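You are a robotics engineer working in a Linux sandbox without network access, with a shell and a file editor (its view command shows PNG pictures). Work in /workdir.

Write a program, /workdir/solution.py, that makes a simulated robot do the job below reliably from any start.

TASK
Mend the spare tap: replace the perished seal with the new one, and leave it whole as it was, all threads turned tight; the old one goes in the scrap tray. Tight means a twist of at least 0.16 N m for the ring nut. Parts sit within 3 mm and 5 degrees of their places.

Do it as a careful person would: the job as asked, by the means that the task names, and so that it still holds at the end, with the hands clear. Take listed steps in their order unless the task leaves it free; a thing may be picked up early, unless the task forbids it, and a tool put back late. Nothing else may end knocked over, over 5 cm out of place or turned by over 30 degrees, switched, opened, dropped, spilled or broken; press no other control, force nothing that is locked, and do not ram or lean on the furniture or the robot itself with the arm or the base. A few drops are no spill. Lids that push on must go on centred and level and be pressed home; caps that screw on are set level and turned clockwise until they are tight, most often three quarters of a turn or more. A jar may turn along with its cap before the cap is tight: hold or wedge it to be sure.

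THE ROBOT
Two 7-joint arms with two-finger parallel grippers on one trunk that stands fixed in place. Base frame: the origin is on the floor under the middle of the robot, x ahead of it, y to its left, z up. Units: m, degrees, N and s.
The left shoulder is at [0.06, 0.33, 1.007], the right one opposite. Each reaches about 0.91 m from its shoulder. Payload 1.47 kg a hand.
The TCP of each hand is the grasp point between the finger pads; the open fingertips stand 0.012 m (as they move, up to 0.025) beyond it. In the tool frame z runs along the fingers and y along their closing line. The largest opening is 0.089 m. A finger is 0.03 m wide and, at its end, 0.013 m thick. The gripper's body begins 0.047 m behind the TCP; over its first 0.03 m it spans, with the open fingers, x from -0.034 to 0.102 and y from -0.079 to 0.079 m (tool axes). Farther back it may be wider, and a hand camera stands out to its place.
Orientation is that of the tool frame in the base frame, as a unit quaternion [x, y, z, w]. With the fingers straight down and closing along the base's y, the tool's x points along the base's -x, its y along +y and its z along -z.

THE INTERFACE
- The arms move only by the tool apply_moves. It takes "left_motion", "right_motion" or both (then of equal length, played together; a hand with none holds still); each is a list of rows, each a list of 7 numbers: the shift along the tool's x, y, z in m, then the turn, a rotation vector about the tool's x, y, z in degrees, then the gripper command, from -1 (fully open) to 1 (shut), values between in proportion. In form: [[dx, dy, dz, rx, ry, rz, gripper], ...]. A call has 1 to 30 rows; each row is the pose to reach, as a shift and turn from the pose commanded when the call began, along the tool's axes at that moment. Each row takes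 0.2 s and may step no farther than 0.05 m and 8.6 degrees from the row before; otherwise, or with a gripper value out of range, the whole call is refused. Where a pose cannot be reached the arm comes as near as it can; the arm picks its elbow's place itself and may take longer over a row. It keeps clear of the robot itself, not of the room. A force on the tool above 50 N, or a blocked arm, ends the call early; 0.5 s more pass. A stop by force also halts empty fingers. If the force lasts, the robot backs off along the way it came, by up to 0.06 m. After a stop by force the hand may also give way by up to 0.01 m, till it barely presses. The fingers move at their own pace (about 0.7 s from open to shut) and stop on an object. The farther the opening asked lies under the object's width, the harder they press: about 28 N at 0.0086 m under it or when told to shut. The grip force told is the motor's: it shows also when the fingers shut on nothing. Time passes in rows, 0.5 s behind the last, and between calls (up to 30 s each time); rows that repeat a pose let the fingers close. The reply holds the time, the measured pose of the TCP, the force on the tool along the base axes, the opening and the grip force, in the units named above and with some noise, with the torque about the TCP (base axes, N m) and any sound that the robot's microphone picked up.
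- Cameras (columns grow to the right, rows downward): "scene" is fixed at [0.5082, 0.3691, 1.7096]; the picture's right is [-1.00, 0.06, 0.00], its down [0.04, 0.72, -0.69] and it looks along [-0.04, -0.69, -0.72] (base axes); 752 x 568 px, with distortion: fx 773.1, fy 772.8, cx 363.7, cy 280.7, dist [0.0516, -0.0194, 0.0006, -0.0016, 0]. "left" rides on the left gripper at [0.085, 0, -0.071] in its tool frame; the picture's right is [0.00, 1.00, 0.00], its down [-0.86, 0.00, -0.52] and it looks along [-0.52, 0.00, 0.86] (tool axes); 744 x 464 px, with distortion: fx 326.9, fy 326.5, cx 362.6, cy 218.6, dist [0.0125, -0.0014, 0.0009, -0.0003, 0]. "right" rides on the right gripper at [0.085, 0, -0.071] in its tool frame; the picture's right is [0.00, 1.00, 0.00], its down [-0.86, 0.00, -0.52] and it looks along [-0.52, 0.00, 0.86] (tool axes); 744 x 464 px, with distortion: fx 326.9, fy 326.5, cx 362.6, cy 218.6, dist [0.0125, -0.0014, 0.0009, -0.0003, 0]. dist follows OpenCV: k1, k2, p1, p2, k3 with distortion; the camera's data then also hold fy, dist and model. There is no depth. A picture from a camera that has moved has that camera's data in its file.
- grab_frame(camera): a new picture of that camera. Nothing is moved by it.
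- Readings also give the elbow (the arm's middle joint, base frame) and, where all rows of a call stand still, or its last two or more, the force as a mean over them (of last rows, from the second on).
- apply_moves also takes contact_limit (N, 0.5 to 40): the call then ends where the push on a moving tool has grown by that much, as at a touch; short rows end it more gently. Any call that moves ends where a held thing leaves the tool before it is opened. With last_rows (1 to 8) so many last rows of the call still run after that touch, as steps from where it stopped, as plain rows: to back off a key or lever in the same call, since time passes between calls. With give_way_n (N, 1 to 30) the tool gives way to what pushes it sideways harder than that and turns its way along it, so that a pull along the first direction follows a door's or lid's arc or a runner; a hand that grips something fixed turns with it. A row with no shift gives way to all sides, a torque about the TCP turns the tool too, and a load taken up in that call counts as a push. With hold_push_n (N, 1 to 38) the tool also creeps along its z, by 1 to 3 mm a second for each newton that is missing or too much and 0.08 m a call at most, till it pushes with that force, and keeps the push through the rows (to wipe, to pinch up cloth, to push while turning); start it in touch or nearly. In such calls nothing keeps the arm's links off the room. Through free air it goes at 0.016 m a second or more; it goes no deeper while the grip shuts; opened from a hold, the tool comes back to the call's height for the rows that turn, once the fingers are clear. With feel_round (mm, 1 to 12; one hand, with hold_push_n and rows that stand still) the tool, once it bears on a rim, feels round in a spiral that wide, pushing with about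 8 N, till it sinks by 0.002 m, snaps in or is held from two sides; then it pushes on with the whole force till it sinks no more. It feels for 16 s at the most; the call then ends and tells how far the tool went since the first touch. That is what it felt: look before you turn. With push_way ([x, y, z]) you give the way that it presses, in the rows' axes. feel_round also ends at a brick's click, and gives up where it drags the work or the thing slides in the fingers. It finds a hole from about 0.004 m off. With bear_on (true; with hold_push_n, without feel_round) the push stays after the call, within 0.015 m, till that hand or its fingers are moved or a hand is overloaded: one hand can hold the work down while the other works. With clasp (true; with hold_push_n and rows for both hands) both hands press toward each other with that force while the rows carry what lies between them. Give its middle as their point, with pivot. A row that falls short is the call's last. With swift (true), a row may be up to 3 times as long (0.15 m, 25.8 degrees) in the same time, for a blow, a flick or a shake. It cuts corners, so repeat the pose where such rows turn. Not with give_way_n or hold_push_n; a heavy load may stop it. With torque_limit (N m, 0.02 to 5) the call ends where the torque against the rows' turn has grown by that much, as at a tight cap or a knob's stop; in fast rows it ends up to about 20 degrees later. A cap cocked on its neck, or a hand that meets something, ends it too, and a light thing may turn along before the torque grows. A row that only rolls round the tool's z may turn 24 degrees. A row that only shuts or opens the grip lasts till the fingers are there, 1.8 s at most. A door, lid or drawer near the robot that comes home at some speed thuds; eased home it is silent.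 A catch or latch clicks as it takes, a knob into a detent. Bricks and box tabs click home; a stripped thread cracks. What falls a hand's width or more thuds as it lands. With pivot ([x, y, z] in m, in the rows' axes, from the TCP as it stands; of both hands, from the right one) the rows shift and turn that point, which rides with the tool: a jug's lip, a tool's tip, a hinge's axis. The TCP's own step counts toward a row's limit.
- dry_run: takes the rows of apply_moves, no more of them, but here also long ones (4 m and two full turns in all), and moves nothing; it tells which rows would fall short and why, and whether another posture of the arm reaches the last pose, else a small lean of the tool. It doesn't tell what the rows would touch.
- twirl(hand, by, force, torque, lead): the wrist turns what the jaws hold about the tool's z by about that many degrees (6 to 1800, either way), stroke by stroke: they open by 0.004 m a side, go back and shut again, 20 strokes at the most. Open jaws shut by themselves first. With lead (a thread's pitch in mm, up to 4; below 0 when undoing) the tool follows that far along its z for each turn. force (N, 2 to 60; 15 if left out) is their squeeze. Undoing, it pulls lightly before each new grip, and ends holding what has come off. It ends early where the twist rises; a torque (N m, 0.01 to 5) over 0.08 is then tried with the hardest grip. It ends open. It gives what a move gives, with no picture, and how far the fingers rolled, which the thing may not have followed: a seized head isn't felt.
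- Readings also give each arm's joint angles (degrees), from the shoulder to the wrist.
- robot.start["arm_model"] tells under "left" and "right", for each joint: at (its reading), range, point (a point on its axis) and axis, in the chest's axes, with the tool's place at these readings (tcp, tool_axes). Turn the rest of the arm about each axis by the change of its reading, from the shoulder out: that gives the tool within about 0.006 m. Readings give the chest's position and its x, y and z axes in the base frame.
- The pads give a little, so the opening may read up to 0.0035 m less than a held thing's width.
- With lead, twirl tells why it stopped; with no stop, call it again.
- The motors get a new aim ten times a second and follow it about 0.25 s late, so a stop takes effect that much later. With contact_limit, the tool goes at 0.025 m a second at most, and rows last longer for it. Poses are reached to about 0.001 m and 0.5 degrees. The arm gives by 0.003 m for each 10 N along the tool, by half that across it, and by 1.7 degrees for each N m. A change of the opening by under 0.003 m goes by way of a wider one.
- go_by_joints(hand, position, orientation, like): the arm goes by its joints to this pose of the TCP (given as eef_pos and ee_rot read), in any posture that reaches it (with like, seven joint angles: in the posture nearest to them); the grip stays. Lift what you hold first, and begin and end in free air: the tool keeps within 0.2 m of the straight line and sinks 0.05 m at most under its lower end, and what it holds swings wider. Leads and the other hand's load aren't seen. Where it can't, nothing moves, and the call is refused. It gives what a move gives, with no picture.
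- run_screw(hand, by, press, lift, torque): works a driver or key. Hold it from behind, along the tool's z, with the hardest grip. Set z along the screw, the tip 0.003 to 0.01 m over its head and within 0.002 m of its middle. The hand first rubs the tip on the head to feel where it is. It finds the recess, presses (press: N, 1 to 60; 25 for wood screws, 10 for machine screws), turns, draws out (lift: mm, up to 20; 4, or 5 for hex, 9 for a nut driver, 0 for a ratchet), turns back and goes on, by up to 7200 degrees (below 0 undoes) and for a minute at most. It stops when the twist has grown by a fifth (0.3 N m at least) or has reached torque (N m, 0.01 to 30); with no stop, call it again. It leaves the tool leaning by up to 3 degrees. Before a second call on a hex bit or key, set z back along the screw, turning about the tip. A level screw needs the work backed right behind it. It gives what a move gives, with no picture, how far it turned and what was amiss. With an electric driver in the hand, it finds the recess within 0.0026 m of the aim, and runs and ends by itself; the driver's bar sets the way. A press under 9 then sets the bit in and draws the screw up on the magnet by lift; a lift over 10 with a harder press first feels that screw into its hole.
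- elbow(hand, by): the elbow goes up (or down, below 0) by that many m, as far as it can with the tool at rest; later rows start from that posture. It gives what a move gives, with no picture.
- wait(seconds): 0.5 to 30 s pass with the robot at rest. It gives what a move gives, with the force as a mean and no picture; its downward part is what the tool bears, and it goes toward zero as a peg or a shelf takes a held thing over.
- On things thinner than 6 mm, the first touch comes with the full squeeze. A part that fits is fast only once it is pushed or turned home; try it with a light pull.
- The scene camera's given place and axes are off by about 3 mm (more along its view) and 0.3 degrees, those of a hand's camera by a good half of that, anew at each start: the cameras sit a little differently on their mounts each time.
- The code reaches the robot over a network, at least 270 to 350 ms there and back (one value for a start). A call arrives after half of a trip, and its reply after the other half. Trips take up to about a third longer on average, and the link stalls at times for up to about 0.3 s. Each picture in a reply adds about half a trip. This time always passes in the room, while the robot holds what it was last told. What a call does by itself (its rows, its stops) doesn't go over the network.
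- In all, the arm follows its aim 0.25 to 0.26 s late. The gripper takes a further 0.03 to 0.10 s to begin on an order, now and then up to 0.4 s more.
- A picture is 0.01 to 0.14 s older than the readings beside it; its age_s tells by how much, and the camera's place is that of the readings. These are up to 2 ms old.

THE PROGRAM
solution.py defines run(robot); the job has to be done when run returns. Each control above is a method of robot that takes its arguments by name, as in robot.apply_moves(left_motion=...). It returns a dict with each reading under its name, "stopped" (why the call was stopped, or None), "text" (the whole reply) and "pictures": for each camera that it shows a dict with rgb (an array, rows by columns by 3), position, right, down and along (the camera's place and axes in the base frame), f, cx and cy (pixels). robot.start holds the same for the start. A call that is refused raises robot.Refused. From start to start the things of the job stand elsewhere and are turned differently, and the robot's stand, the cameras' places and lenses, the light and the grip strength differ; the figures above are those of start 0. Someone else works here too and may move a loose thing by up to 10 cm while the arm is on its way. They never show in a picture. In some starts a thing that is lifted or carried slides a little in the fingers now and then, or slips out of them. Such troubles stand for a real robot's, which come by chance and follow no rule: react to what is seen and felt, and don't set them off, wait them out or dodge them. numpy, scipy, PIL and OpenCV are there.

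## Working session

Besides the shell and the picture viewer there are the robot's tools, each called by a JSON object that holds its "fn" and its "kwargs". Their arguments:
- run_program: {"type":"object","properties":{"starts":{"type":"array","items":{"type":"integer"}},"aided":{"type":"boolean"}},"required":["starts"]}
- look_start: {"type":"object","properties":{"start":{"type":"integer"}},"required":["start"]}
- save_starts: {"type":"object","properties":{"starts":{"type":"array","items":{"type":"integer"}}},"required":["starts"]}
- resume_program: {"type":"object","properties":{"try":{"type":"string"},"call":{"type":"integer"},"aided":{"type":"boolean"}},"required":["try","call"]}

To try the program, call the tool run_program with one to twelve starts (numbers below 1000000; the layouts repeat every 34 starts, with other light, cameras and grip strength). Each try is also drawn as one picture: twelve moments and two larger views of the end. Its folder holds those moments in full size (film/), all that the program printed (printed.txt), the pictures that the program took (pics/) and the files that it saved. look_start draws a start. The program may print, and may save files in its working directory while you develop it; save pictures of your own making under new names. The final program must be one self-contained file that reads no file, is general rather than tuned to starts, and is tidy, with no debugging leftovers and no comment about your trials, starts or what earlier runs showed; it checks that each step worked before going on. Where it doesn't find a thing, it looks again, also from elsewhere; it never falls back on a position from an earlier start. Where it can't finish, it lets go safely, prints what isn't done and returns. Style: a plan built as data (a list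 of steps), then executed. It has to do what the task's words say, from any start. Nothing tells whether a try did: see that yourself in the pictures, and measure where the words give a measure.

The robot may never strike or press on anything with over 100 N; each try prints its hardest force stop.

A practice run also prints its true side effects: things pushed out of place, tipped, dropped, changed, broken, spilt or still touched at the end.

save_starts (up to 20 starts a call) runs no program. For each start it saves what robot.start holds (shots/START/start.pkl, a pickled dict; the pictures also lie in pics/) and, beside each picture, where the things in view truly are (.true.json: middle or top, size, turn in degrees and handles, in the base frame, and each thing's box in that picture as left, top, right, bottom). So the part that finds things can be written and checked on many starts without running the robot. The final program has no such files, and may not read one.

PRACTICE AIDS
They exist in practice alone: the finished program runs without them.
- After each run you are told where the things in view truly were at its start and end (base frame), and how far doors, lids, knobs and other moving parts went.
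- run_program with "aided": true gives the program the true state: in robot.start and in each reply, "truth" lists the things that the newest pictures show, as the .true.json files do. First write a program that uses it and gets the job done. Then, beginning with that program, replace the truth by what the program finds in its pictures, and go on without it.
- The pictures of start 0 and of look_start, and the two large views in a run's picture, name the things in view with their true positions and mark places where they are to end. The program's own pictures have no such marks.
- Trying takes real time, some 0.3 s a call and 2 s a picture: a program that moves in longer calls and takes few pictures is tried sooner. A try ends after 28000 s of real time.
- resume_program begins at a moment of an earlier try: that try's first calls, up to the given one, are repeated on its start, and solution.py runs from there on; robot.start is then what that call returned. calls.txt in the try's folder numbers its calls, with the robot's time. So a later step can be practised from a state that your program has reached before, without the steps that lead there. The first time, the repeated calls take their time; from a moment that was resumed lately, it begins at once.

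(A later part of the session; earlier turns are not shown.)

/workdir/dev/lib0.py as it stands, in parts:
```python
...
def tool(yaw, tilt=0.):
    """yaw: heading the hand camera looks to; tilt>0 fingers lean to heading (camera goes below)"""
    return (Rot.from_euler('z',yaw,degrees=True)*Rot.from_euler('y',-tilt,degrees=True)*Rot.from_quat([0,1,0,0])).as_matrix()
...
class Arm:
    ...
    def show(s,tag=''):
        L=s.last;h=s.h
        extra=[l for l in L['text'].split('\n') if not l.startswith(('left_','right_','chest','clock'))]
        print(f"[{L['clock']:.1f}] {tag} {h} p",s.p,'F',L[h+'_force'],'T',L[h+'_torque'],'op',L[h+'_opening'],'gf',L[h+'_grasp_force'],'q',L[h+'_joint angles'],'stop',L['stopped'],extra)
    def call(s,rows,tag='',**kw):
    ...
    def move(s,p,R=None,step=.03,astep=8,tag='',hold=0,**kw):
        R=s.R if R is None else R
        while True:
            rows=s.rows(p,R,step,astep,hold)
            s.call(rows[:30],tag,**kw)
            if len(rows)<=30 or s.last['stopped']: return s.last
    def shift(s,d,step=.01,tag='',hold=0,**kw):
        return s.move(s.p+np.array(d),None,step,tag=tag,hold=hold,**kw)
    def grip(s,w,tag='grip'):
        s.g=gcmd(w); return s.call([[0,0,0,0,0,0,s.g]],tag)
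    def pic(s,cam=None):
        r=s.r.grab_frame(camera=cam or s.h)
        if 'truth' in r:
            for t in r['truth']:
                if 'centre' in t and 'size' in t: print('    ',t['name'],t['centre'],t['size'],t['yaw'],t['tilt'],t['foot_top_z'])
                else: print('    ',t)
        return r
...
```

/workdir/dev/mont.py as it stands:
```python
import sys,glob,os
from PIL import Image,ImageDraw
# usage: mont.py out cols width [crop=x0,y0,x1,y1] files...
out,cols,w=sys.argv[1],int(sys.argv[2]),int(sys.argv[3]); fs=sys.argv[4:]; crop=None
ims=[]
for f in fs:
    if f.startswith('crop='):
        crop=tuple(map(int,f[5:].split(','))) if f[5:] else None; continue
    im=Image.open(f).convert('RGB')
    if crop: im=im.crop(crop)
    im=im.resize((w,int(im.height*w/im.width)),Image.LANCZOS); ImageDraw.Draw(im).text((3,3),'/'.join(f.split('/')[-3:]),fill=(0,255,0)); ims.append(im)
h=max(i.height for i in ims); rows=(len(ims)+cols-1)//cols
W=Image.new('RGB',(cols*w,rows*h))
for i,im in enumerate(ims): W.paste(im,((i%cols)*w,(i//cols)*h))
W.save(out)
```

View /workdir/pics/a.png

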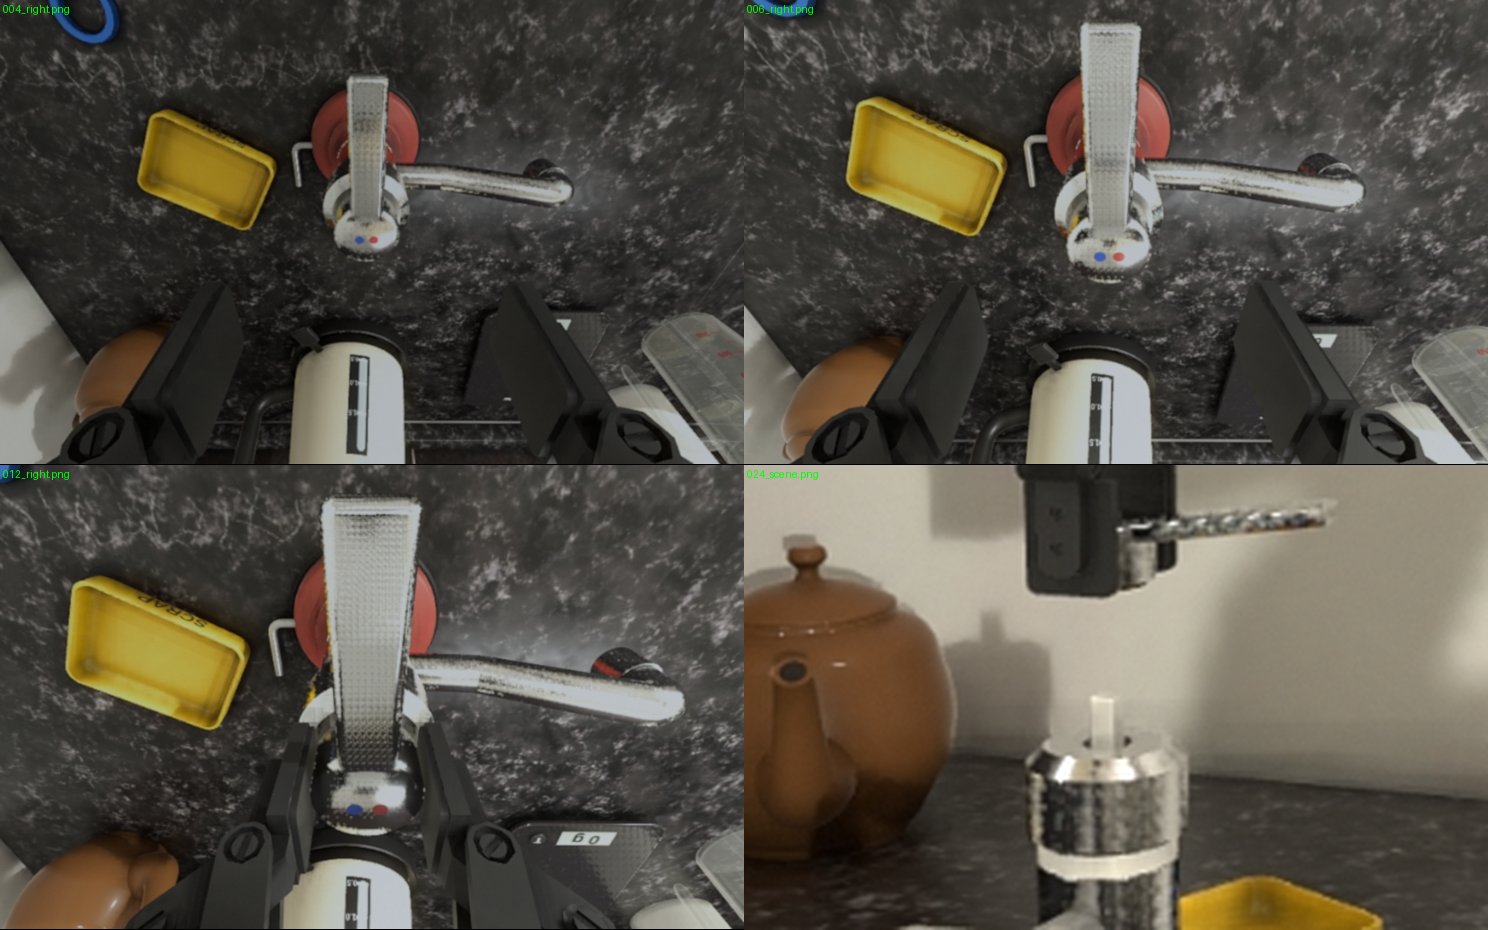

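```bash
cd /workdir; python3 - <<'E'
s=open('dev/lib0.py').read()
s=s.replace("""                if 'centre' in t and 'size' in t: print""","""                if t['name'].startswith(('kettle','teapot','kitchen','scrap')): continue
                if 'centre' in t and 'size' in t: print""")
s=s.replace("'q',L[h+'_joint angles'],","'q',np.round(L[h+'_joint angles']).astype(int),")
s=s.replace("('left_','right_','chest','clock')","('left_','right_','chest','clock','left joints','right joints')")
open('dev/lib0.py','w').write(s)
E
cat > dev/e2.py <<'E'
def run(robot):
    A=Arm(robot,'right'); B=Arm(robot,'left')
    if 'right_eef_pos' not in robot.start:
        pass
    T=np.array([.49,-.16,0])
    A.move([.6,-.12,1.13],tool(0))
    A.move([.6,-.12,.95],tool(0))
    A.shift([0,0,-.04],step=.004,contact_limit=4); A.pic()
    A.grip(.06); A.shift([0,0,.06]); A.pic()
    A.move([.6,-.12,1.13],tool(0))
    A.grip(.08)
    A.move(T+[0,0,1.11],tool(0)); A.pic()
    A.move(T+[0,0,1.047],tool(0),step=.01,contact_limit=5); A.pic()
    A.grip(0); A.pic()
    for i in range(4):
        A.shift([0,0,.002],step=.001,hold=3)
        if A.last['right_force'][2]<-14: break
    A.pic();A.pic('scene')
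E
cat dev/lib0.py dev/e2.py > solution.py
```

```text
(no output)
```

{"fn": "resume_program", "kwargs": {"try": "runs/004_start34", "call": 18, "aided": true}}

```text
start 34: the program ran to its end; ended at 61 s after 21 calls; force stops 0; side effects: mx shroud is still touched; picture: runs/005_start34/film.png
truly, at the start (base frame, m): new seal middle [0.378, -0.393, 0.904], turned 166.0 degrees; swivel spout middle [0.49, -0.096, 1.0], turned -90.0 degrees; slip ring middle [0.49, -0.159, 1.014], turned -90.0 degrees; tap shroud middle [0.49, -0.16, 1.036], turned -90.0 degrees; tap handle middle [0.456, -0.16, 1.07], turned -90.0 degrees; perished seal middle [0.49, -0.16, 0.964], turned -90.0 degrees; scrap top [0.521, -0.323, 0.904], turned -118.0 degrees
truly, at the end (base frame, m): new seal middle [0.378, -0.393, 0.904], turned 166.0 degrees; swivel spout middle [0.49, -0.096, 1.0], turned -90.0 degrees; slip ring middle [0.49, -0.159, 1.014], turned -90.0 degrees; ring nut middle [0.49, -0.16, 1.026], turned -90.0 degrees; tap shroud middle [0.49, -0.158, 1.043], turned -90.0 degrees; tap handle middle [0.569, -0.119, 0.917], turned -90.0 degrees; perished seal middle [0.49, -0.16, 0.964], turned -90.0 degrees; scrap top [0.521, -0.323, 0.904], turned -118.0 degrees; scrap tray middle [0.521, -0.323, 0.911], turned -118.0 degrees; kettle switch middle [0.743, -0.238, 0.938], turned to 0.0 degrees (shut 0.0, open 14.0); kitchen scale tare button middle [0.744, 0.035, 0.919], slid to -0.0 (shut 0.0, open 0.002); kettle lid middle [0.841, -0.186, 1.115], turned to -0.0 degrees (shut 0.0, open 82.0); kettle middle [0.84, -0.214, 1.014], turned -90.0 degrees; kettle base middle [0.84, -0.182, 0.911], turned -90.0 degrees; teapot middle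 [0.8, -0.45, 0.959], turned -60.0 degrees; teapot lid middle [0.802, -0.453, 1.029], turned -60.0 degrees
truly, parts that move: kettle switch turns from 0 (shut) to 14 (open) degrees: 0 at the start, 0 to 0 on the way, 0 at the end; kettle lid turns from 0 (shut) to 82 (open) degrees: -0 at the start, -0 to -0 on the way, -0 at the end; kitchen scale tare button slides from 0 (shut) to 2 (open) mm: -0 at the start, -0 to -0 on the way, -0 at the end
-90.0 0 [1.02, 1.051]
     tap handle [0.569, -0.119, 0.917] [0.038, 0.106, 0.033] -90.0 0 [0.9, 0.933]
     perished seal [0.49, -0.16, 0.964] [0.048, 0.048, 0.008] -90.0 1 [0.96, 0.968]
[50.8] grip right p [ 0.49   -0.1586  1.0468] F [-0.4, -0.5, 0.1] T [-0.02, 0.02, -0.02] op 0.0555 gf 28.0 q [-93 -71  60 101  63 114 155] stop None ['heard: pop']
     new seal [0.378, -0.393, 0.904] [0.048, 0.048, 0.008] 166.0 0 [0.9, 0.908]
     swivel spout [0.49, -0.096, 1.0] [0.176, 0.049, 0.066] -90.0 1 [0.966, 1.034]
     slip ring [0.49, -0.159, 1.014] [0.048, 0.048, 0.008] -90.0 1 [1.01, 1.019]
     tap shroud [0.49, -0.159, 1.036] [0.056, 0.056, 0.031] -90.0 0 [1.02, 1.051]
     tap handle [0.569, -0.119, 0.917] [0.038, 0.106, 0.033] -90.0 0 [0.9, 0.933]
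     perished seal [0.49, -0.16, 0.964] [0.048, 0.048, 0.008] -90.0 1 [0.96, 0.968]
[53.5]  right p [ 0.4898 -0.1587  1.0492] F [0.0, -2.3, -1.3] T [-0.01, -0.02, 0.0] op 0.0555 gf 28.4 q [-93 -71  60 100  63 114 155] stop None []
[55.5]  right p [ 0.4894 -0.1591  1.0507] F [-0.6, -0.4, -1.3] T [-0.02, 0.01, 0.0] op 0.0555 gf 28.2 q [-93 -71  60 100  63 114 155] stop None []
[57.6]  right p [ 0.4895 -0.1588  1.0524] F [0.5, -0.6, -0.9] T [-0.02, -0.02, -0.02] op 0.0555 gf 27.5 q [-93 -70  60 100  63 114 156] stop None []
[59.6]  right p [ 0.4892 -0.1586  1.0547] F [-0.3, 0.0, -0.4] T [-0.01, 0.0, -0.03] op 0.0555 gf 27.5 q [-93 -70  60 100  63 114 156] stop None []
     new seal [0.378, -0.393, 0.904] [0.048, 0.048, 0.008] 166.0 0 [0.9, 0.908]
     swivel spout [0.49, -0.096, 1.0] [0.176, 0.049, 0.066] -90.0 1 [0.966, 1.034]
     slip ring [0.49, -0.159, 1.014] [0.048, 0.048, 0.008] -90.0 1 [1.01, 1.019]
     tap shroud [0.49, -0.158, 1.043] [0.056, 0.056, 0.031] -90.0 0 [1.028, 1.059]
     tap handle [0.569, -0.119, 0.917] [0.038, 0.106, 0.033] -90.0 0 [0.9, 0.933]
     perished seal [0.49, -0.16, 0.964] [0.048, 0.048, 0.008] -90.0 1 [0.96, 0.968]
     new seal [0.378, -0.393, 0.904] [0.048, 0.048, 0.008] 166.0 0 [0.9, 0.908]
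     swivel spout [0.49, -0.096, 1.0] [0.176, 0.049, 0.066] -90.0 1 [0.966, 1.034]
     slip ring [0.49, -0.159, 1.014] [0.048, 0.048, 0.008] -90.0 1 [1.01, 1.019]
     ring nut [0.49, -0.16, 1.026] [0.046, 0.046, 0.014] -90.0 0 [1.019, 1.033]
     tap shroud [0.49, -0.158, 1.043] [0.056, 0.056, 0.031] -90.0 0 [1.028, 1.059]
     tap handle [0.569, -0.119, 0.917] [0.038, 0.106, 0.033] -90.0 0 [0.9, 0.933]
     perished seal [0.49, -0.16, 0.964] [0.048, 0.048, 0.008] -90.0 1 [0.96, 0.968]
```

```bash
cd /workdir; cat runs/005_start34/calls.txt | tail -25; grep -v '^     ' runs/005_start34/printed.txt | head -12
cat > dev/e3.py <<'E'
def run(robot):
    A=Arm(robot,'right'); B=Arm(robot,'left')
    T=np.array([.49,-.16,0])
    A.shift([0,0,.07])
    A.pic('scene')
    A.move([.64,-.22,1.13],tool(0))
    A.move([.64,-.22,.95],tool(0))
    A.shift([0,0,-.04],step=.004,contact_limit=4); A.pic()
    A.grip(.08); A.shift([0,0,.06]); A.pic()
    A.move([.64,-.22,1.13],tool(0))
    A.move(T+[0,0,1.11],tool(0)); A.pic()
    A.move(T+[0,0,1.07],tool(0),step=.01,contact_limit=5); A.pic()
    A.move(T+[0,0,1.042],tool(0),step=.01,contact_limit=5); A.pic()
    A.grip(0); A.pic()
    A.last=robot.twirl(hand='right',by=-90,force=20,lead=-1.5); A.show('twirl'); print(A.last['text'])
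    A.pic()
E
cat dev/lib0.py dev/e3.py > solution.py
```

```text
15 24.7 s apply_moves
16 24.9 s grab_frame
17 25.5 s grab_frame
18 28.1 s apply_moves
19 29.9 s apply_moves
20 32.2 s apply_moves
21 34.8 s apply_moves
22 35.1 s grab_frame
23 36.7 s apply_moves
24 38.8 s apply_moves
25 39.1 s grab_frame
26 41.3 s apply_moves
27 42.6 s apply_moves
28 44.2 s apply_moves
29 44.6 s grab_frame
30 48.2 s apply_moves
31 48.5 s grab_frame
32 50.8 s apply_moves
33 51.2 s grab_frame
34 53.5 s apply_moves
35 55.5 s apply_moves
36 57.6 s apply_moves
37 59.6 s apply_moves
38 60.0 s grab_frame
39 60.6 s grab_frame
[29.9]  right p [ 0.5973 -0.1206  1.1312] F [0.1, -0.8, -0.5] T [0.05, -0.02, -0.01] op 0.0382 gf 27.5 q [-124  -55   78   51   67  120  176] stop None []
[32.2]  right p [ 0.6019 -0.1187  0.9486] F [-0.8, -0.5, -0.6] T [0.01, -0.01, 0.01] op 0.0382 gf 27.8 q [-107  -74   78   85   74  103  164] stop None []
[34.8]  right p [ 0.6013 -0.1191  0.9245] F [0.2, -0.2, 0.2] T [0.01, 0.0, -0.02] op 0.0382 gf 27.8 q [-106  -75   80   88   75  100  163] stop stopped in row 9 (right hand): the force on the tool changed by as much as was asked; the commanded pose now lies on the row's line, as far along as the tool got ["stopped in row 9 (right hand): the force on the tool changed by as much as was asked; the commanded pose now lies on the row's line, as far along as the tool got"]
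[36.7] grip right p [ 0.6013 -0.1191  0.9245] F [-0.2, -0.4, 0.5] T [0.0, -0.03, -0.03] op 0.0602 gf 0.1 q [-106  -75   80   88   75  100  163] stop None []
[38.8]  right p [ 0.602  -0.1186  0.9846] F [-0.1, -0.7, 0.0] T [-0.03, 0.02, 0.0] op 0.0602 gf 0.1 q [-109  -70   77   81   71  105  166] stop None []
[41.3]  right p [ 0.5982 -0.1207  1.1299] F [-0.6, 0.1, 0.0] T [-0.01, 0.05, 0.03] op 0.0602 gf 0.1 q [-124  -57   75   51   70  121  175] stop None []
[42.6] grip right p [ 0.5987 -0.1208  1.1298] F [0.7, 0.1, 0.4] T [-0.04, 0.01, 0.02] op 0.0799 gf 0.0 q [-125  -57   75   50   70  121  175] stop None []
[44.2]  right p [ 0.4909 -0.1608  1.1106] F [-0.1, -0.2, -0.4] T [0.0, 0.0, 0.01] op 0.0799 gf 0.1 q [-97 -64  58  91  60 118 157] stop None []
[48.2]  right p [ 0.4896 -0.1585  1.0461] F [0.7, 0.8, 0.4] T [0.02, 0.03, 0.0] op 0.0799 gf 0.0 q [-93 -71  60 101  63 114 155] stop None []
[50.8] grip right p [ 0.49   -0.1586  1.0468] F [-0.4, -0.5, 0.1] T [-0.02, 0.02, -0.02] op 0.0555 gf 28.0 q [-93 -71  60 101  63 114 155] stop None ['heard: pop']
[53.5]  right p [ 0.4898 -0.1587  1.0492] F [0.0, -2.3, -1.3] T [-0.01, -0.02, 0.0] op 0.0555 gf 28.4 q [-93 -71  60 100  63 114 155] stop None []
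[55.5]  right p [ 0.4894 -0.1591  1.0507] F [-0.6, -0.4, -1.3] T [-0.02, 0.01, 0.0] op 0.0555 gf 28.2 q [-93 -71  60 100  63 114 155] stop None []
```

{"fn": "resume_program", "kwargs": {"try": "runs/005_start34", "call": 37, "aided": true}}

```text
start 34: the program ran to its end; ended at 102 s after 20 calls; force stops 0; side effects: none; picture: runs/006_start34/film.png
truly, at the start (base frame, m): new seal middle [0.378, -0.393, 0.904], turned 166.0 degrees; swivel spout middle [0.49, -0.096, 1.0], turned -90.0 degrees; slip ring middle [0.49, -0.159, 1.014], turned -90.0 degrees; tap shroud middle [0.49, -0.16, 1.036], turned -90.0 degrees; tap handle middle [0.456, -0.16, 1.07], turned -90.0 degrees; perished seal middle [0.49, -0.16, 0.964], turned -90.0 degrees; scrap top [0.521, -0.323, 0.904], turned -118.0 degrees
truly, at the end (base frame, m): new seal middle [0.378, -0.393, 0.904], turned 166.0 degrees; swivel spout middle [0.49, -0.096, 1.0], turned -90.0 degrees; slip ring middle [0.49, -0.16, 1.014], turned -86.0 degrees; ring nut middle [0.49, -0.16, 1.026], turned 0.0 degrees; tap shroud middle [0.641, -0.221, 0.915], turned -90.0 degrees; tap handle middle [0.569, -0.119, 0.917], turned -90.0 degrees; perished seal middle [0.49, -0.16, 0.964], turned -90.0 degrees; scrap top [0.521, -0.323, 0.904], turned -118.0 degrees; scrap tray middle [0.521, -0.323, 0.911], turned -118.0 degrees; kettle switch middle [0.743, -0.238, 0.938], turned to 0.0 degrees (shut 0.0, open 14.0); kitchen scale tare button middle [0.744, 0.035, 0.919], slid to -0.0 (shut 0.0, open 0.002); kettle middle [0.84, -0.214, 1.014], turned -90.0 degrees; kettle lid middle [0.841, -0.186, 1.115], turned to -0.0 degrees (shut 0.0, open 82.0); kettle base middle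 [0.84, -0.182, 0.911], turned -90.0 degrees; teapot middle [0.8, -0.45, 0.959], turned -60.0 degrees; teapot lid middle [0.802, -0.453, 1.029], turned -60.0 degrees
truly, parts that move: kettle switch turns from 0 (shut) to 14 (open) degrees: 0 at the start, 0 to 0 on the way, 0 at the end; kettle lid turns from 0 (shut) to 82 (open) degrees: -0 at the start, -0 to -0 on the way, -0 at the end; kitchen scale tare button slides from 0 (shut) to 2 (open) mm: -0 at the start, -0 to -0 on the way, -0 at the end
6, 0.056, 0.031] -90.0 0 [0.9, 0.931]
     tap handle [0.569, -0.119, 0.917] [0.038, 0.106, 0.033] -90.0 0 [0.9, 0.933]
     perished seal [0.49, -0.16, 0.964] [0.048, 0.048, 0.008] -90.0 0 [0.96, 0.968]
[85.6] grip right p [ 0.4899 -0.1603  1.0413] F [-0.1, 0.5, 0.6] T [-0.02, -0.04, 0.0] op 0.0458 gf 27.8 q [-92 -71  61 102  63 112 155] stop None []
     new seal [0.378, -0.393, 0.904] [0.048, 0.048, 0.008] 166.0 0 [0.9, 0.908]
     swivel spout [0.49, -0.097, 1.001] [0.176, 0.049, 0.066] -90.0 0 [0.968, 1.034]
     slip ring [0.49, -0.16, 1.014] [0.048, 0.048, 0.008] -90.0 0 [1.01, 1.018]
     ring nut [0.49, -0.16, 1.026] [0.046, 0.046, 0.014] -90.0 0 [1.019, 1.033]
     tap shroud [0.641, -0.221, 0.915] [0.056, 0.056, 0.031] -90.0 0 [0.9, 0.931]
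     tap handle [0.569, -0.119, 0.917] [0.038, 0.106, 0.033] -90.0 0 [0.9, 0.933]
     perished seal [0.49, -0.16, 0.964] [0.048, 0.048, 0.008] -90.0 0 [0.96, 0.968]
[101.5] twirl right p [ 0.4899 -0.1602  1.0417] F [-0.1, -0.6, -0.4] T [-0.03, -0.02, 0.01] op 0.0676 gf 0.1 q [-75 -38  75 106  36  86  84] stop None ['fingers rolled: -90.0', 'strokes: 3']
clock: 101.5
left_eef_pos: [0.3006, 0.2999, 1.2504]
left_ee_rot: [0.0, 1.0, 0.0, 0.0]
left_force: [0.4, -0.4, -1.1]
left_mean force: [0.0, 0.02, 0.0]
left_torque: [-0.03, -0.02, 0.0]
left_opening: 0.0887
left_grasp_force: 0.0
left_joint angles: [40.3, -34.7, -15.9, 96.9, -10.0, 116.4, -157.4]
left_elbow: [-0.026, 0.4214, 1.2763]
right_eef_pos: [0.4899, -0.1602, 1.0417]
right_ee_rot: [-0.702, 0.713, -0.001, -0.002]
right_force: [-0.1, -0.6, -0.4]
right_mean force: [0.15, -0.47, -0.29]
right_torque: [-0.03, -0.02, 0.01]
right_opening: 0.0676
right_grasp_force: 0.1
right_joint angles: [-75.2, -37.5, 74.8, 105.8, 35.8, 86.5, 84.2]
right_elbow: [0.0658, -0.1551, 1.2479]
chest position: [0.0001, -0.0001, 1.0069]
chest axes: [[1.0, 0.0, 0.0], [0.0, 1.0, 0.0], [0.0, 0.0, 1.0]]
fingers rolled: -90.0
strokes: 3
     new seal [0.378, -0.393, 0.904] [0.048, 0.048, 0.008] 166.0 0 [0.9, 0.908]
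     swivel spout [0.49, -0.096, 1.0] [0.176, 0.049, 0.066] -90.0 1 [0.966, 1.034]
     slip ring [0.49, -0.16, 1.014] [0.048, 0.048, 0.008] -86.0 1 [1.01, 1.019]
     ring nut [0.49, -0.16, 1.026] [0.046, 0.046, 0.014] 0.0 0 [1.019, 1.033]
     tap shroud [0.641, -0.221, 0.915] [0.056, 0.056, 0.031] -90.0 0 [0.9, 0.931]
     tap handle [0.569, -0.119, 0.917] [0.038, 0.106, 0.033] -90.0 0 [0.9, 0.933]
     perished seal [0.49, -0.16, 0.964] [0.048, 0.048, 0.008] -90.0 0 [0.96, 0.968]
```

```bash
cd /workdir/runs/006_start34; tail -8 calls.txt; ls pics; cd pics; python3 /workdir/dev/mont.py /workdir/pics/a.png 2 900 crop=100,300,348,455 $(ls *scene.png | tail -1) crop=212,120,512,320 $(ls *right.png | tail -5)
```

```text
50 80.5 s apply_moves
51 80.9 s grab_frame
52 83.1 s apply_moves
53 83.5 s grab_frame
54 85.6 s apply_moves
55 86.0 s grab_frame
56 101.5 s twirl
57 101.8 s grab_frame
051_scene.json
051_scene.png
056_right.json
056_right.png
059_right.json
059_right.png
063_right.json
063_right.png
065_right.json
065_right.png
068_right.json
068_right.png
070_right.json
070_right.png
073_right.json
073_right.png
```

View /workdir/pics/a.png

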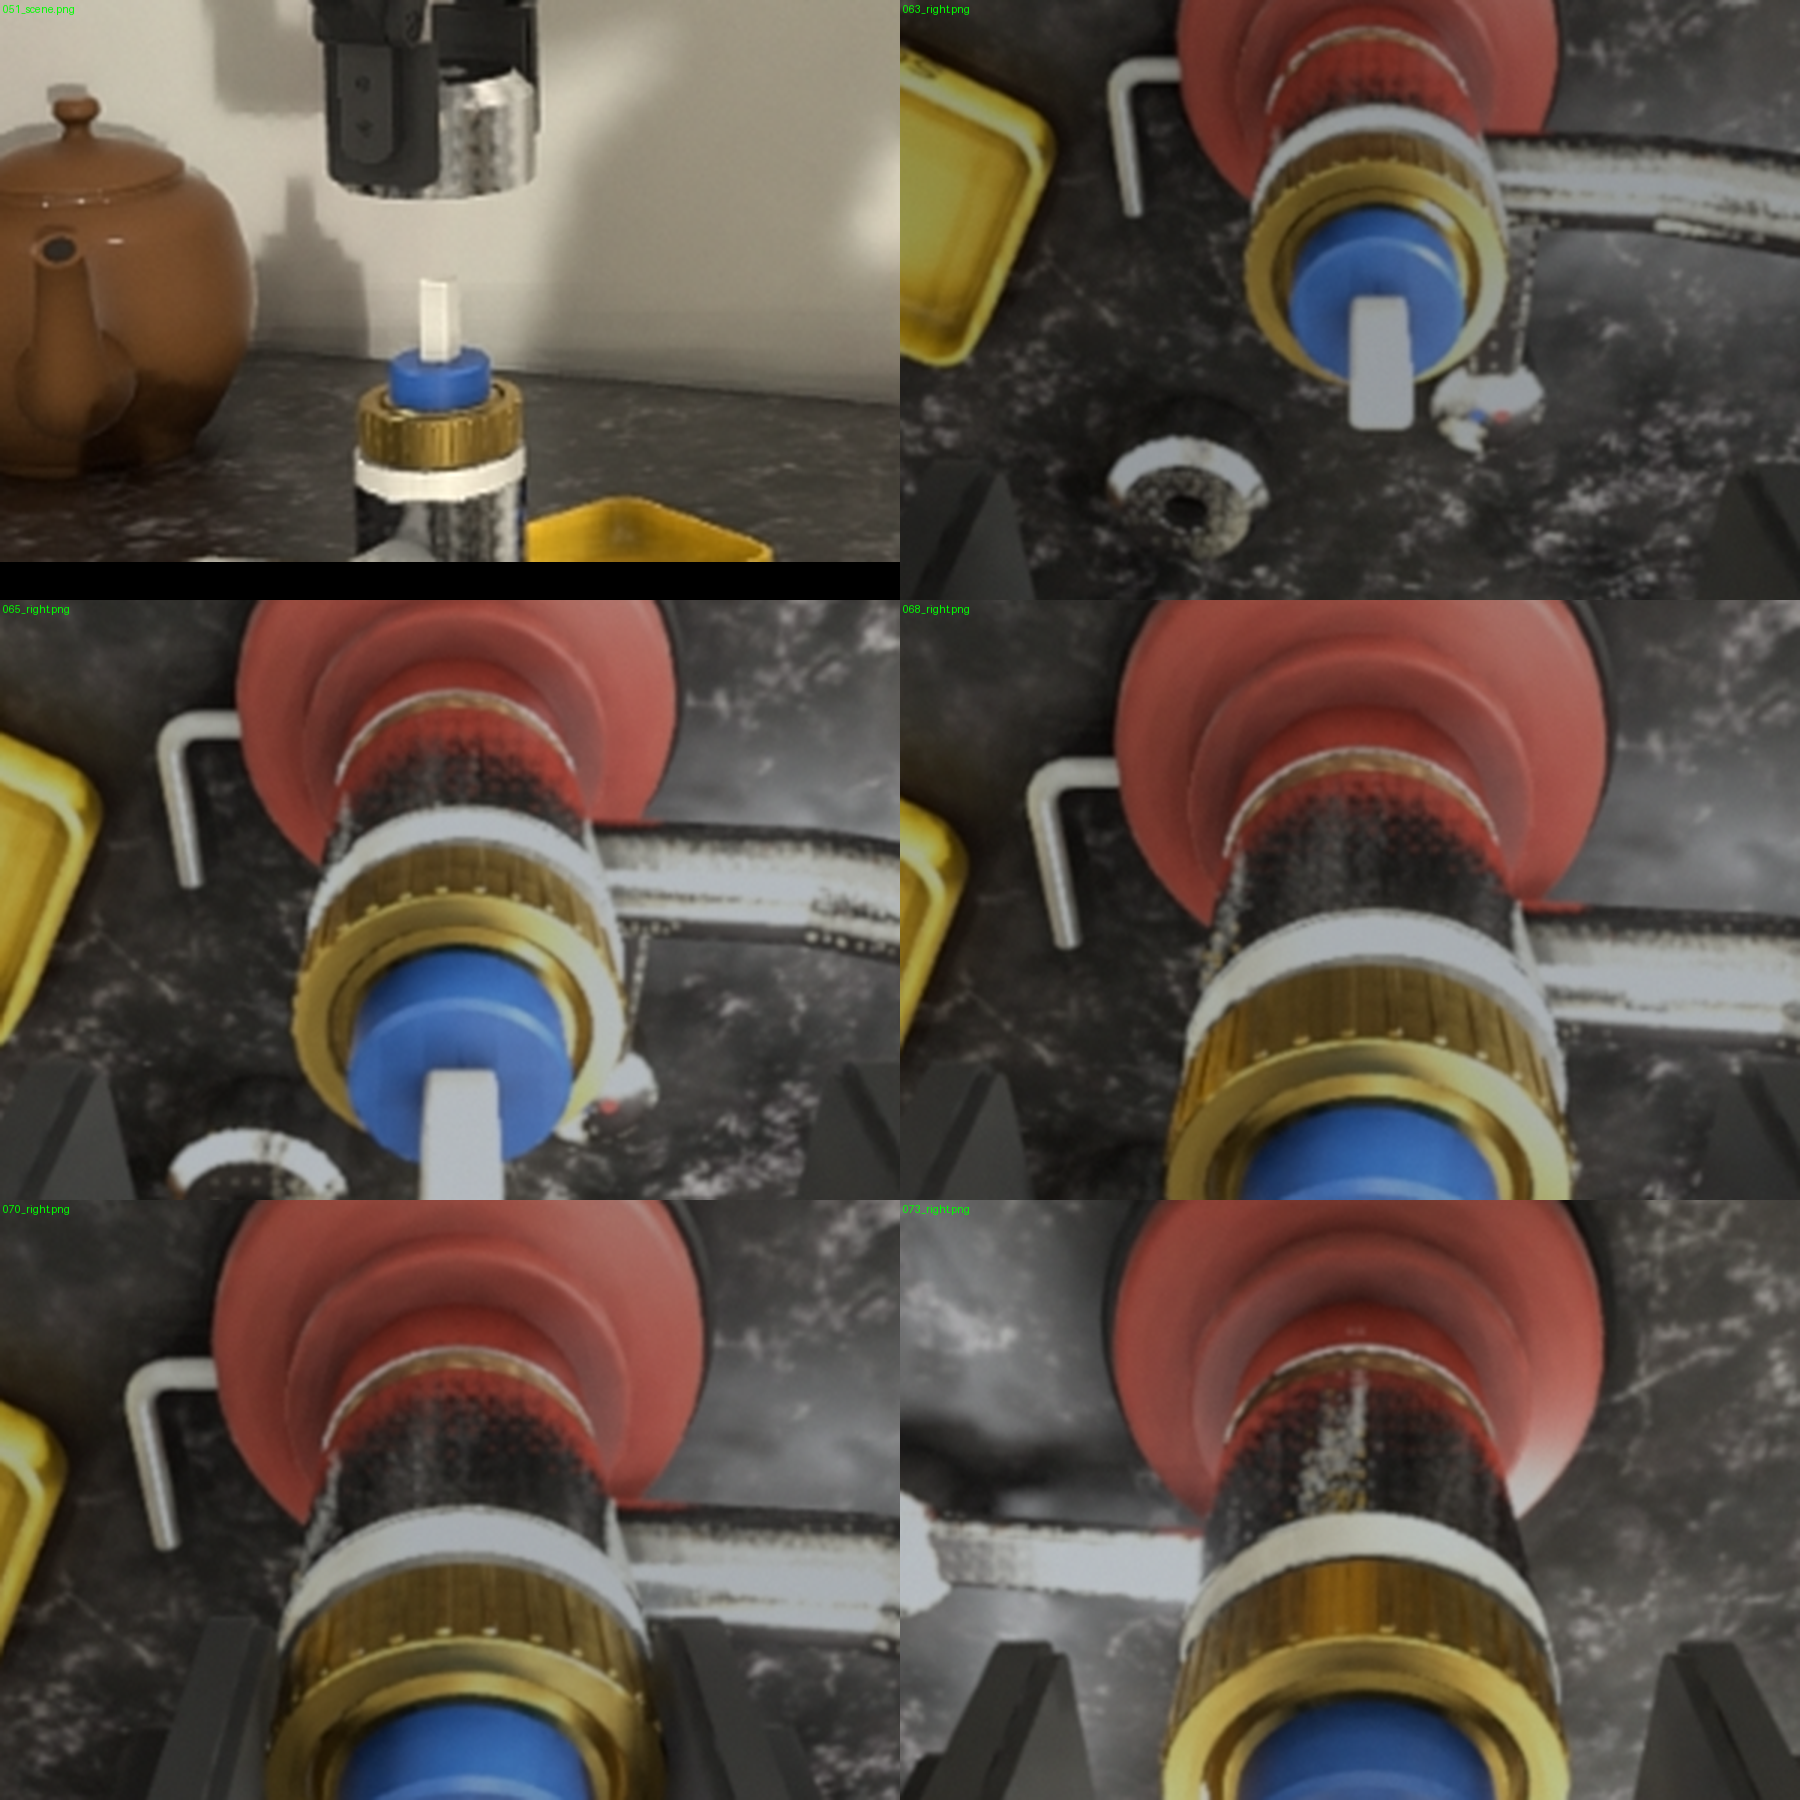

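```bash
cd /workdir; python3 - <<'E'
s=open('dev/lib0.py').read()
s=s.replace("def pic(s,cam=None):","def pic(s,cam=None,only=None):")
s=s.replace("                if 'centre' in t and 'size' in t: print","                if only and not any(o in t['name'] for o in only): continue\n                if 'centre' in t and 'size' in t: print")
s=s.replace("'stop',L['stopped'],extra","extra")
open('dev/lib0.py','w').write(s)
E
cat > dev/e4.py <<'E'
def run(robot):
    A=Arm(robot,'right'); B=Arm(robot,'left')
    T=np.array([.49,-.16,0])
    A.shift([0,0,.002])
    for i in range(10):
        A.last=robot.twirl(hand='right',by=-180,force=20,lead=-1.5); A.show('twirl')
        A.pic(only=['nut','slip'])
        if A.last['right_grasp_force']>3: break
    A.pic('scene',only=['nut'])
E
cat dev/lib0.py dev/e4.py > solution.py
```

```text
(no output)
```

{"fn": "resume_program", "kwargs": {"try": "runs/006_start34", "call": 56, "aided": true}}

```text
start 34: the program ran to its end; ended at 370 s after 22 calls; force stops 0; side effects: none; picture: runs/007_start34/film.png
truly, at the start (base frame, m): new seal middle [0.378, -0.393, 0.904], turned 166.0 degrees; swivel spout middle [0.49, -0.096, 1.0], turned -90.0 degrees; slip ring middle [0.49, -0.159, 1.014], turned -90.0 degrees; tap shroud middle [0.49, -0.16, 1.036], turned -90.0 degrees; tap handle middle [0.456, -0.16, 1.07], turned -90.0 degrees; perished seal middle [0.49, -0.16, 0.964], turned -90.0 degrees; scrap top [0.521, -0.323, 0.904], turned -118.0 degrees
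truly, at the end (base frame, m): new seal middle [0.378, -0.393, 0.904], turned 166.0 degrees; swivel spout middle [0.49, -0.096, 1.0], turned -90.0 degrees; slip ring middle [0.49, -0.16, 1.014], turned -86.0 degrees; ring nut middle [0.49, -0.16, 1.034], turned -3.0 degrees; tap shroud middle [0.641, -0.221, 0.915], turned -90.0 degrees; tap handle middle [0.569, -0.119, 0.917], turned -90.0 degrees; perished seal middle [0.49, -0.16, 0.964], turned -90.0 degrees; scrap top [0.521, -0.323, 0.904], turned -118.0 degrees; scrap tray middle [0.521, -0.323, 0.911], turned -118.0 degrees; kettle switch middle [0.743, -0.238, 0.938], turned to 0.0 degrees (shut 0.0, open 14.0); kitchen scale tare button middle [0.744, 0.035, 0.919], slid to -0.0 (shut 0.0, open 0.002); kettle lid middle [0.841, -0.186, 1.115], turned to -0.0 degrees (shut 0.0, open 82.0); kettle middle [0.84, -0.214, 1.014], turned -90.0 degrees; kettle base middle [0.84, -0.182, 0.911], turned -90.0 degrees; teapot middle [0.8, -0.45, 0.959], turned -60.0 degrees; teapot lid middle [0.802, -0.453, 1.029], turned -60.0 degrees
truly, parts that move: kettle switch turns from 0 (shut) to 14 (open) degrees: 0 at the start, 0 to 0 on the way, 0 at the end; kettle lid turns from 0 (shut) to 82 (open) degrees: -0 at the start, -0 to -0 on the way, -0 at the end; kitchen scale tare button slides from 0 (shut) to 2 (open) mm: -0 at the start, -0 to -0 on the way, -0 at the end
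1, 1.035]
[191.4] twirl right p [ 0.49   -0.1597  1.0475] F [0.7, 0.1, 0.4] T [-0.04, 0.01, 0.02] op 0.067 gf 0.0 q [  -7   -4   28  107    2   76 -129] ['fingers rolled: -180.0', 'strokes: 3']
     slip ring [0.49, -0.16, 1.014] [0.048, 0.048, 0.008] -86.0 1 [1.01, 1.019]
     ring nut [0.49, -0.16, 1.029] [0.046, 0.046, 0.014] 1.0 0 [1.022, 1.036]
[220.9] twirl right p [ 0.49   -0.16    1.0481] F [0.1, 0.2, 0.0] T [-0.01, -0.01, -0.01] op 0.067 gf 0.1 q [  -2   -3   23  107    1   77 -128] ['fingers rolled: -180.0', 'strokes: 3']
     slip ring [0.49, -0.16, 1.014] [0.048, 0.048, 0.008] -86.0 1 [1.01, 1.019]
     ring nut [0.49, -0.16, 1.03] [0.046, 0.046, 0.014] -180.0 0 [1.023, 1.037]
[250.4] twirl right p [ 0.4904 -0.16    1.049 ] F [0.5, -0.4, 0.5] T [0.02, -0.01, 0.02] op 0.067 gf 0.0 q [   2   -3   19  106    1   77 -128] ['fingers rolled: -180.0', 'strokes: 3']
     slip ring [0.49, -0.16, 1.014] [0.048, 0.048, 0.008] -86.0 1 [1.01, 1.019]
     ring nut [0.49, -0.16, 1.031] [0.046, 0.046, 0.014] 0.0 0 [1.024, 1.038]
[280.1] twirl right p [ 0.4904 -0.1601  1.0505] F [0.7, 0.2, -0.8] T [0.03, 0.01, -0.02] op 0.0679 gf 0.0 q [   5   -3   16  106    0   77 -128] ['fingers rolled: -180.0', 'strokes: 3']
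     slip ring [0.49, -0.16, 1.014] [0.048, 0.048, 0.008] -86.0 1 [1.01, 1.019]
     ring nut [0.49, -0.16, 1.031] [0.046, 0.046, 0.014] 179.0 0 [1.024, 1.038]
[309.5] twirl right p [ 0.4901 -0.1598  1.0512] F [-1.1, -0.1, 0.0] T [0.0, 0.0, -0.03] op 0.0679 gf 0.1 q [   7   -3   14  106    1   77 -128] ['fingers rolled: -180.0', 'strokes: 3']
     slip ring [0.49, -0.16, 1.014] [0.048, 0.048, 0.008] -86.0 1 [1.01, 1.019]
     ring nut [0.49, -0.16, 1.032] [0.046, 0.046, 0.014] -2.0 0 [1.025, 1.039]
[339.0] twirl right p [ 0.4899 -0.1601  1.0524] F [0.1, 0.7, 0.5] T [0.02, -0.02, -0.02] op 0.0679 gf 0.0 q [   9   -4   13  107    0   77 -128] ['fingers rolled: -180.0', 'strokes: 3']
     slip ring [0.49, -0.16, 1.014] [0.048, 0.048, 0.008] -86.0 1 [1.01, 1.019]
     ring nut [0.49, -0.16, 1.033] [0.046, 0.046, 0.014] 177.0 0 [1.026, 1.04]
[368.5] twirl right p [ 0.4897 -0.1603  1.0537] F [-0.6, 0.8, 0.7] T [-0.02, 0.0, -0.01] op 0.0679 gf 0.1 q [  10   -4   11  107    0   76 -128] ['fingers rolled: -180.0', 'strokes: 3']
     slip ring [0.49, -0.16, 1.014] [0.048, 0.048, 0.008] -86.0 1 [1.01, 1.019]
     ring nut [0.49, -0.16, 1.034] [0.046, 0.046, 0.014] -3.0 0 [1.027, 1.041]
     ring nut [0.49, -0.16, 1.034] [0.046, 0.046, 0.014] -3.0 0 [1.027, 1.041]
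```

```bash
cd /workdir; tail -3 runs/007_start34/calls.txt; grep twirl runs/007_start34/printed.txt | head -4
cat > dev/e4.py <<'E'
def run(robot):
    A=Arm(robot,'right'); B=Arm(robot,'left')
    T=np.array([.49,-.16,0])
    for i in range(10):
        A.last=robot.twirl(hand='right',by=-180,force=20,lead=-1.5); A.show('twirl')
        A.pic(only=['nut'])
        if A.last['right_grasp_force']>3: break
    A.pic('scene',only=['nut'])
E
cat dev/lib0.py dev/e4.py > solution.py
```

```text
76 368.5 s twirl
77 368.9 s grab_frame
78 369.4 s grab_frame
[113.0] twirl right p [ 0.4899 -0.1602  1.0443] F [-1.1, 0.1, 0.4] T [0.0, 0.03, -0.03] op 0.0675 gf 0.0 q [-40  -7  59 108   6  75 -73] ['fingers rolled: -180.0', 'strokes: 2']
[132.6] twirl right p [ 0.4894 -0.1597  1.0453] F [-0.3, 0.5, -0.2] T [0.0, 0.04, 0.0] op 0.0678 gf 0.1 q [ -24   -5   44  108    4   75 -131] ['fingers rolled: -180.0', 'strokes: 2']
[162.0] twirl right p [ 0.49   -0.1601  1.0463] F [-0.7, 0.0, -0.2] T [0.0, 0.0, -0.01] op 0.067 gf 0.0 q [ -15   -4   35  108    3   76 -130] ['fingers rolled: -180.0', 'strokes: 3']
[191.4] twirl right p [ 0.49   -0.1597  1.0475] F [0.7, 0.1, 0.4] T [-0.04, 0.01, 0.02] op 0.067 gf 0.0 q [  -7   -4   28  107    2   76 -129] ['fingers rolled: -180.0', 'strokes: 3']
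```

{"fn": "resume_program", "kwargs": {"try": "runs/007_start34", "call": 76, "aided": true}}

```text
start 34: the program ran to its end; ended at 703 s after 19 calls; force stops 0; side effects: none; picture: runs/008_start34/film.png
truly, at the start (base frame, m): new seal middle [0.378, -0.393, 0.904], turned 166.0 degrees; swivel spout middle [0.49, -0.096, 1.0], turned -90.0 degrees; slip ring middle [0.49, -0.159, 1.014], turned -90.0 degrees; tap shroud middle [0.49, -0.16, 1.036], turned -90.0 degrees; tap handle middle [0.456, -0.16, 1.07], turned -90.0 degrees; perished seal middle [0.49, -0.16, 0.964], turned -90.0 degrees; scrap top [0.521, -0.323, 0.904], turned -118.0 degrees
truly, at the end (base frame, m): new seal middle [0.378, -0.393, 0.904], turned 166.0 degrees; swivel spout middle [0.49, -0.096, 1.0], turned -90.0 degrees; slip ring middle [0.49, -0.16, 1.014], turned -86.0 degrees; ring nut middle [0.49, -0.16, 1.035], turned -42.0 degrees; tap shroud middle [0.641, -0.221, 0.915], turned -90.0 degrees; tap handle middle [0.569, -0.119, 0.917], turned -90.0 degrees; perished seal middle [0.49, -0.16, 0.964], turned -90.0 degrees; scrap top [0.521, -0.323, 0.904], turned -118.0 degrees; scrap tray middle [0.521, -0.323, 0.911], turned -118.0 degrees; kettle switch middle [0.743, -0.238, 0.938], turned to 0.0 degrees (shut 0.0, open 14.0); kettle lid middle [0.841, -0.186, 1.115], turned to -0.0 degrees (shut 0.0, open 82.0); kettle middle [0.84, -0.214, 1.014], turned -90.0 degrees; kettle base middle [0.84, -0.182, 0.911], turned -90.0 degrees; teapot lid middle [0.802, -0.453, 1.029], turned -60.0 degrees; teapot middle [0.8, -0.45, 0.959], turned -60.0 degrees; kitchen scale middle [0.83, 0.09, 0.909], turned -90.0 degrees
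truly, parts that move: kettle switch turns from 0 (shut) to 14 (open) degrees: 0 at the start, 0 to 0 on the way, 0 at the end; kitchen scale tare button slides from 0 (shut) to 2 (open) mm: -0 at the start, -0 to -0 on the way, -0 at the end; kettle lid turns from 0 (shut) to 82 (open) degrees: -0 at the start, -0 to -0 on the way, -0 at the end
.0] twirl right p [ 0.4896 -0.1603  1.0516] F [-0.3, 0.0, -0.8] T [0.0, -0.01, 0.02] op 0.0675 gf 0.0 q [  11   -4   10  107    1   76 -128] ['fingers rolled: -180.0', 'strokes: 3']
     ring nut [0.49, -0.16, 1.034] [0.046, 0.046, 0.014] 176.0 0 [1.027, 1.041]
[426.1] twirl right p [ 0.4896 -0.1603  1.0529] F [0.2, -0.6, -0.1] T [0.0, -0.01, 0.02] op 0.0673 gf 0.0 q [  12   -4    9  107    2   76 -128] ['fingers rolled: -180.0', 'strokes: 3']
     ring nut [0.49, -0.16, 1.035] [0.046, 0.046, 0.014] -42.0 0 [1.028, 1.042]
[471.1] twirl right p [ 0.4898 -0.1602  1.0537] F [0.3, 0.7, 0.7] T [0.0, 0.0, 0.01] op 0.0673 gf 0.0 q [  12   -4    9  107    1   76 -126] ['fingers rolled: -180.0', 'strokes: 5']
     ring nut [0.49, -0.16, 1.035] [0.046, 0.046, 0.014] -42.0 0 [1.028, 1.042]
[509.0] twirl right p [ 0.4888 -0.1597  1.0554] F [0.2, -0.7, 0.0] T [0.03, 0.02, -0.03] op 0.0675 gf 0.0 q [  12   -4    8  107    1   77 -125] ['fingers rolled: -180.0', 'strokes: 4']
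     ring nut [0.49, -0.16, 1.035] [0.046, 0.046, 0.014] -42.0 0 [1.028, 1.042]
[546.9] twirl right p [ 0.489  -0.1599  1.0565] F [-0.9, 0.5, 0.8] T [0.03, -0.04, -0.02] op 0.0675 gf 0.1 q [  13   -4    8  107    1   77 -124] ['fingers rolled: -180.0', 'strokes: 4']
     ring nut [0.49, -0.16, 1.035] [0.046, 0.046, 0.014] -42.0 0 [1.028, 1.042]
[592.7] twirl right p [ 0.49   -0.1606  1.058 ] F [-0.1, -0.3, 0.2] T [0.01, -0.02, -0.02] op 0.0675 gf 0.1 q [  13   -4    8  106    2   77 -123] ['fingers rolled: -180.0', 'strokes: 5']
     ring nut [0.49, -0.16, 1.035] [0.046, 0.046, 0.014] -42.0 0 [1.028, 1.042]
[626.4] twirl right p [ 0.4886 -0.1593  1.0605] F [0.0, -0.2, -0.3] T [-0.02, -0.02, 0.0] op 0.0675 gf 0.1 q [  13   -4    8  106    2   78 -122] ['fingers rolled: -180.0', 'strokes: 3']
     ring nut [0.49, -0.16, 1.035] [0.046, 0.046, 0.014] -42.0 0 [1.028, 1.042]
[660.1] twirl right p [ 0.4904 -0.1605  1.0611] F [-0.6, 0.2, -0.2] T [0.02, 0.02, 0.0] op 0.0675 gf 0.1 q [  13   -3    8  105    1   78 -121] ['fingers rolled: -180.0', 'strokes: 3']
     ring nut [0.49, -0.16, 1.035] [0.046, 0.046, 0.014] -42.0 0 [1.028, 1.042]
[701.8] twirl right p [ 0.4905 -0.1594  1.0696] F [0.4, 0.8, 0.1] T [-0.12, -0.22, 0.03] op 0.0126 gf 27.5 q [ 11  -3  10 104   1  79 -29] ['fingers rolled: -132.0', 'strokes: 3', 'stopped: the grip shut on nothing']
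     ring nut [0.49, -0.16, 1.035] [0.046, 0.046, 0.014] -42.0 0 [1.028, 1.042]
     ring nut [0.49, -0.16, 1.035] [0.046, 0.046, 0.014] -42.0 0 [1.028, 1.042]
```

```bash
cd /workdir/runs/008_start34; tail -22 calls.txt; ls pics | grep png; cd pics; python3 /workdir/dev/mont.py /workdir/pics/a.png 3 660 crop=100,300,348,455 $(ls *scene.png | tail -1) crop=162,150,562,464 $(ls *right.png | head -5)
```

```text
74 337.6 s twirl
75 337.8 s grab_frame
76 367.0 s twirl
77 396.0 s twirl
78 396.3 s grab_frame
79 426.1 s twirl
80 426.4 s grab_frame
81 471.1 s twirl
82 471.5 s grab_frame
83 509.0 s twirl
84 509.4 s grab_frame
85 546.9 s twirl
86 547.3 s grab_frame
87 592.7 s twirl
88 593.0 s grab_frame
89 626.4 s twirl
90 626.7 s grab_frame
91 660.1 s twirl
92 660.5 s grab_frame
93 701.8 s twirl
94 702.2 s grab_frame
95 702.7 s grab_frame
110_right.png
113_right.png
116_right.png
119_right.png
122_right.png
125_right.png
128_right.png
131_right.png
134_right.png
135_scene.png
```

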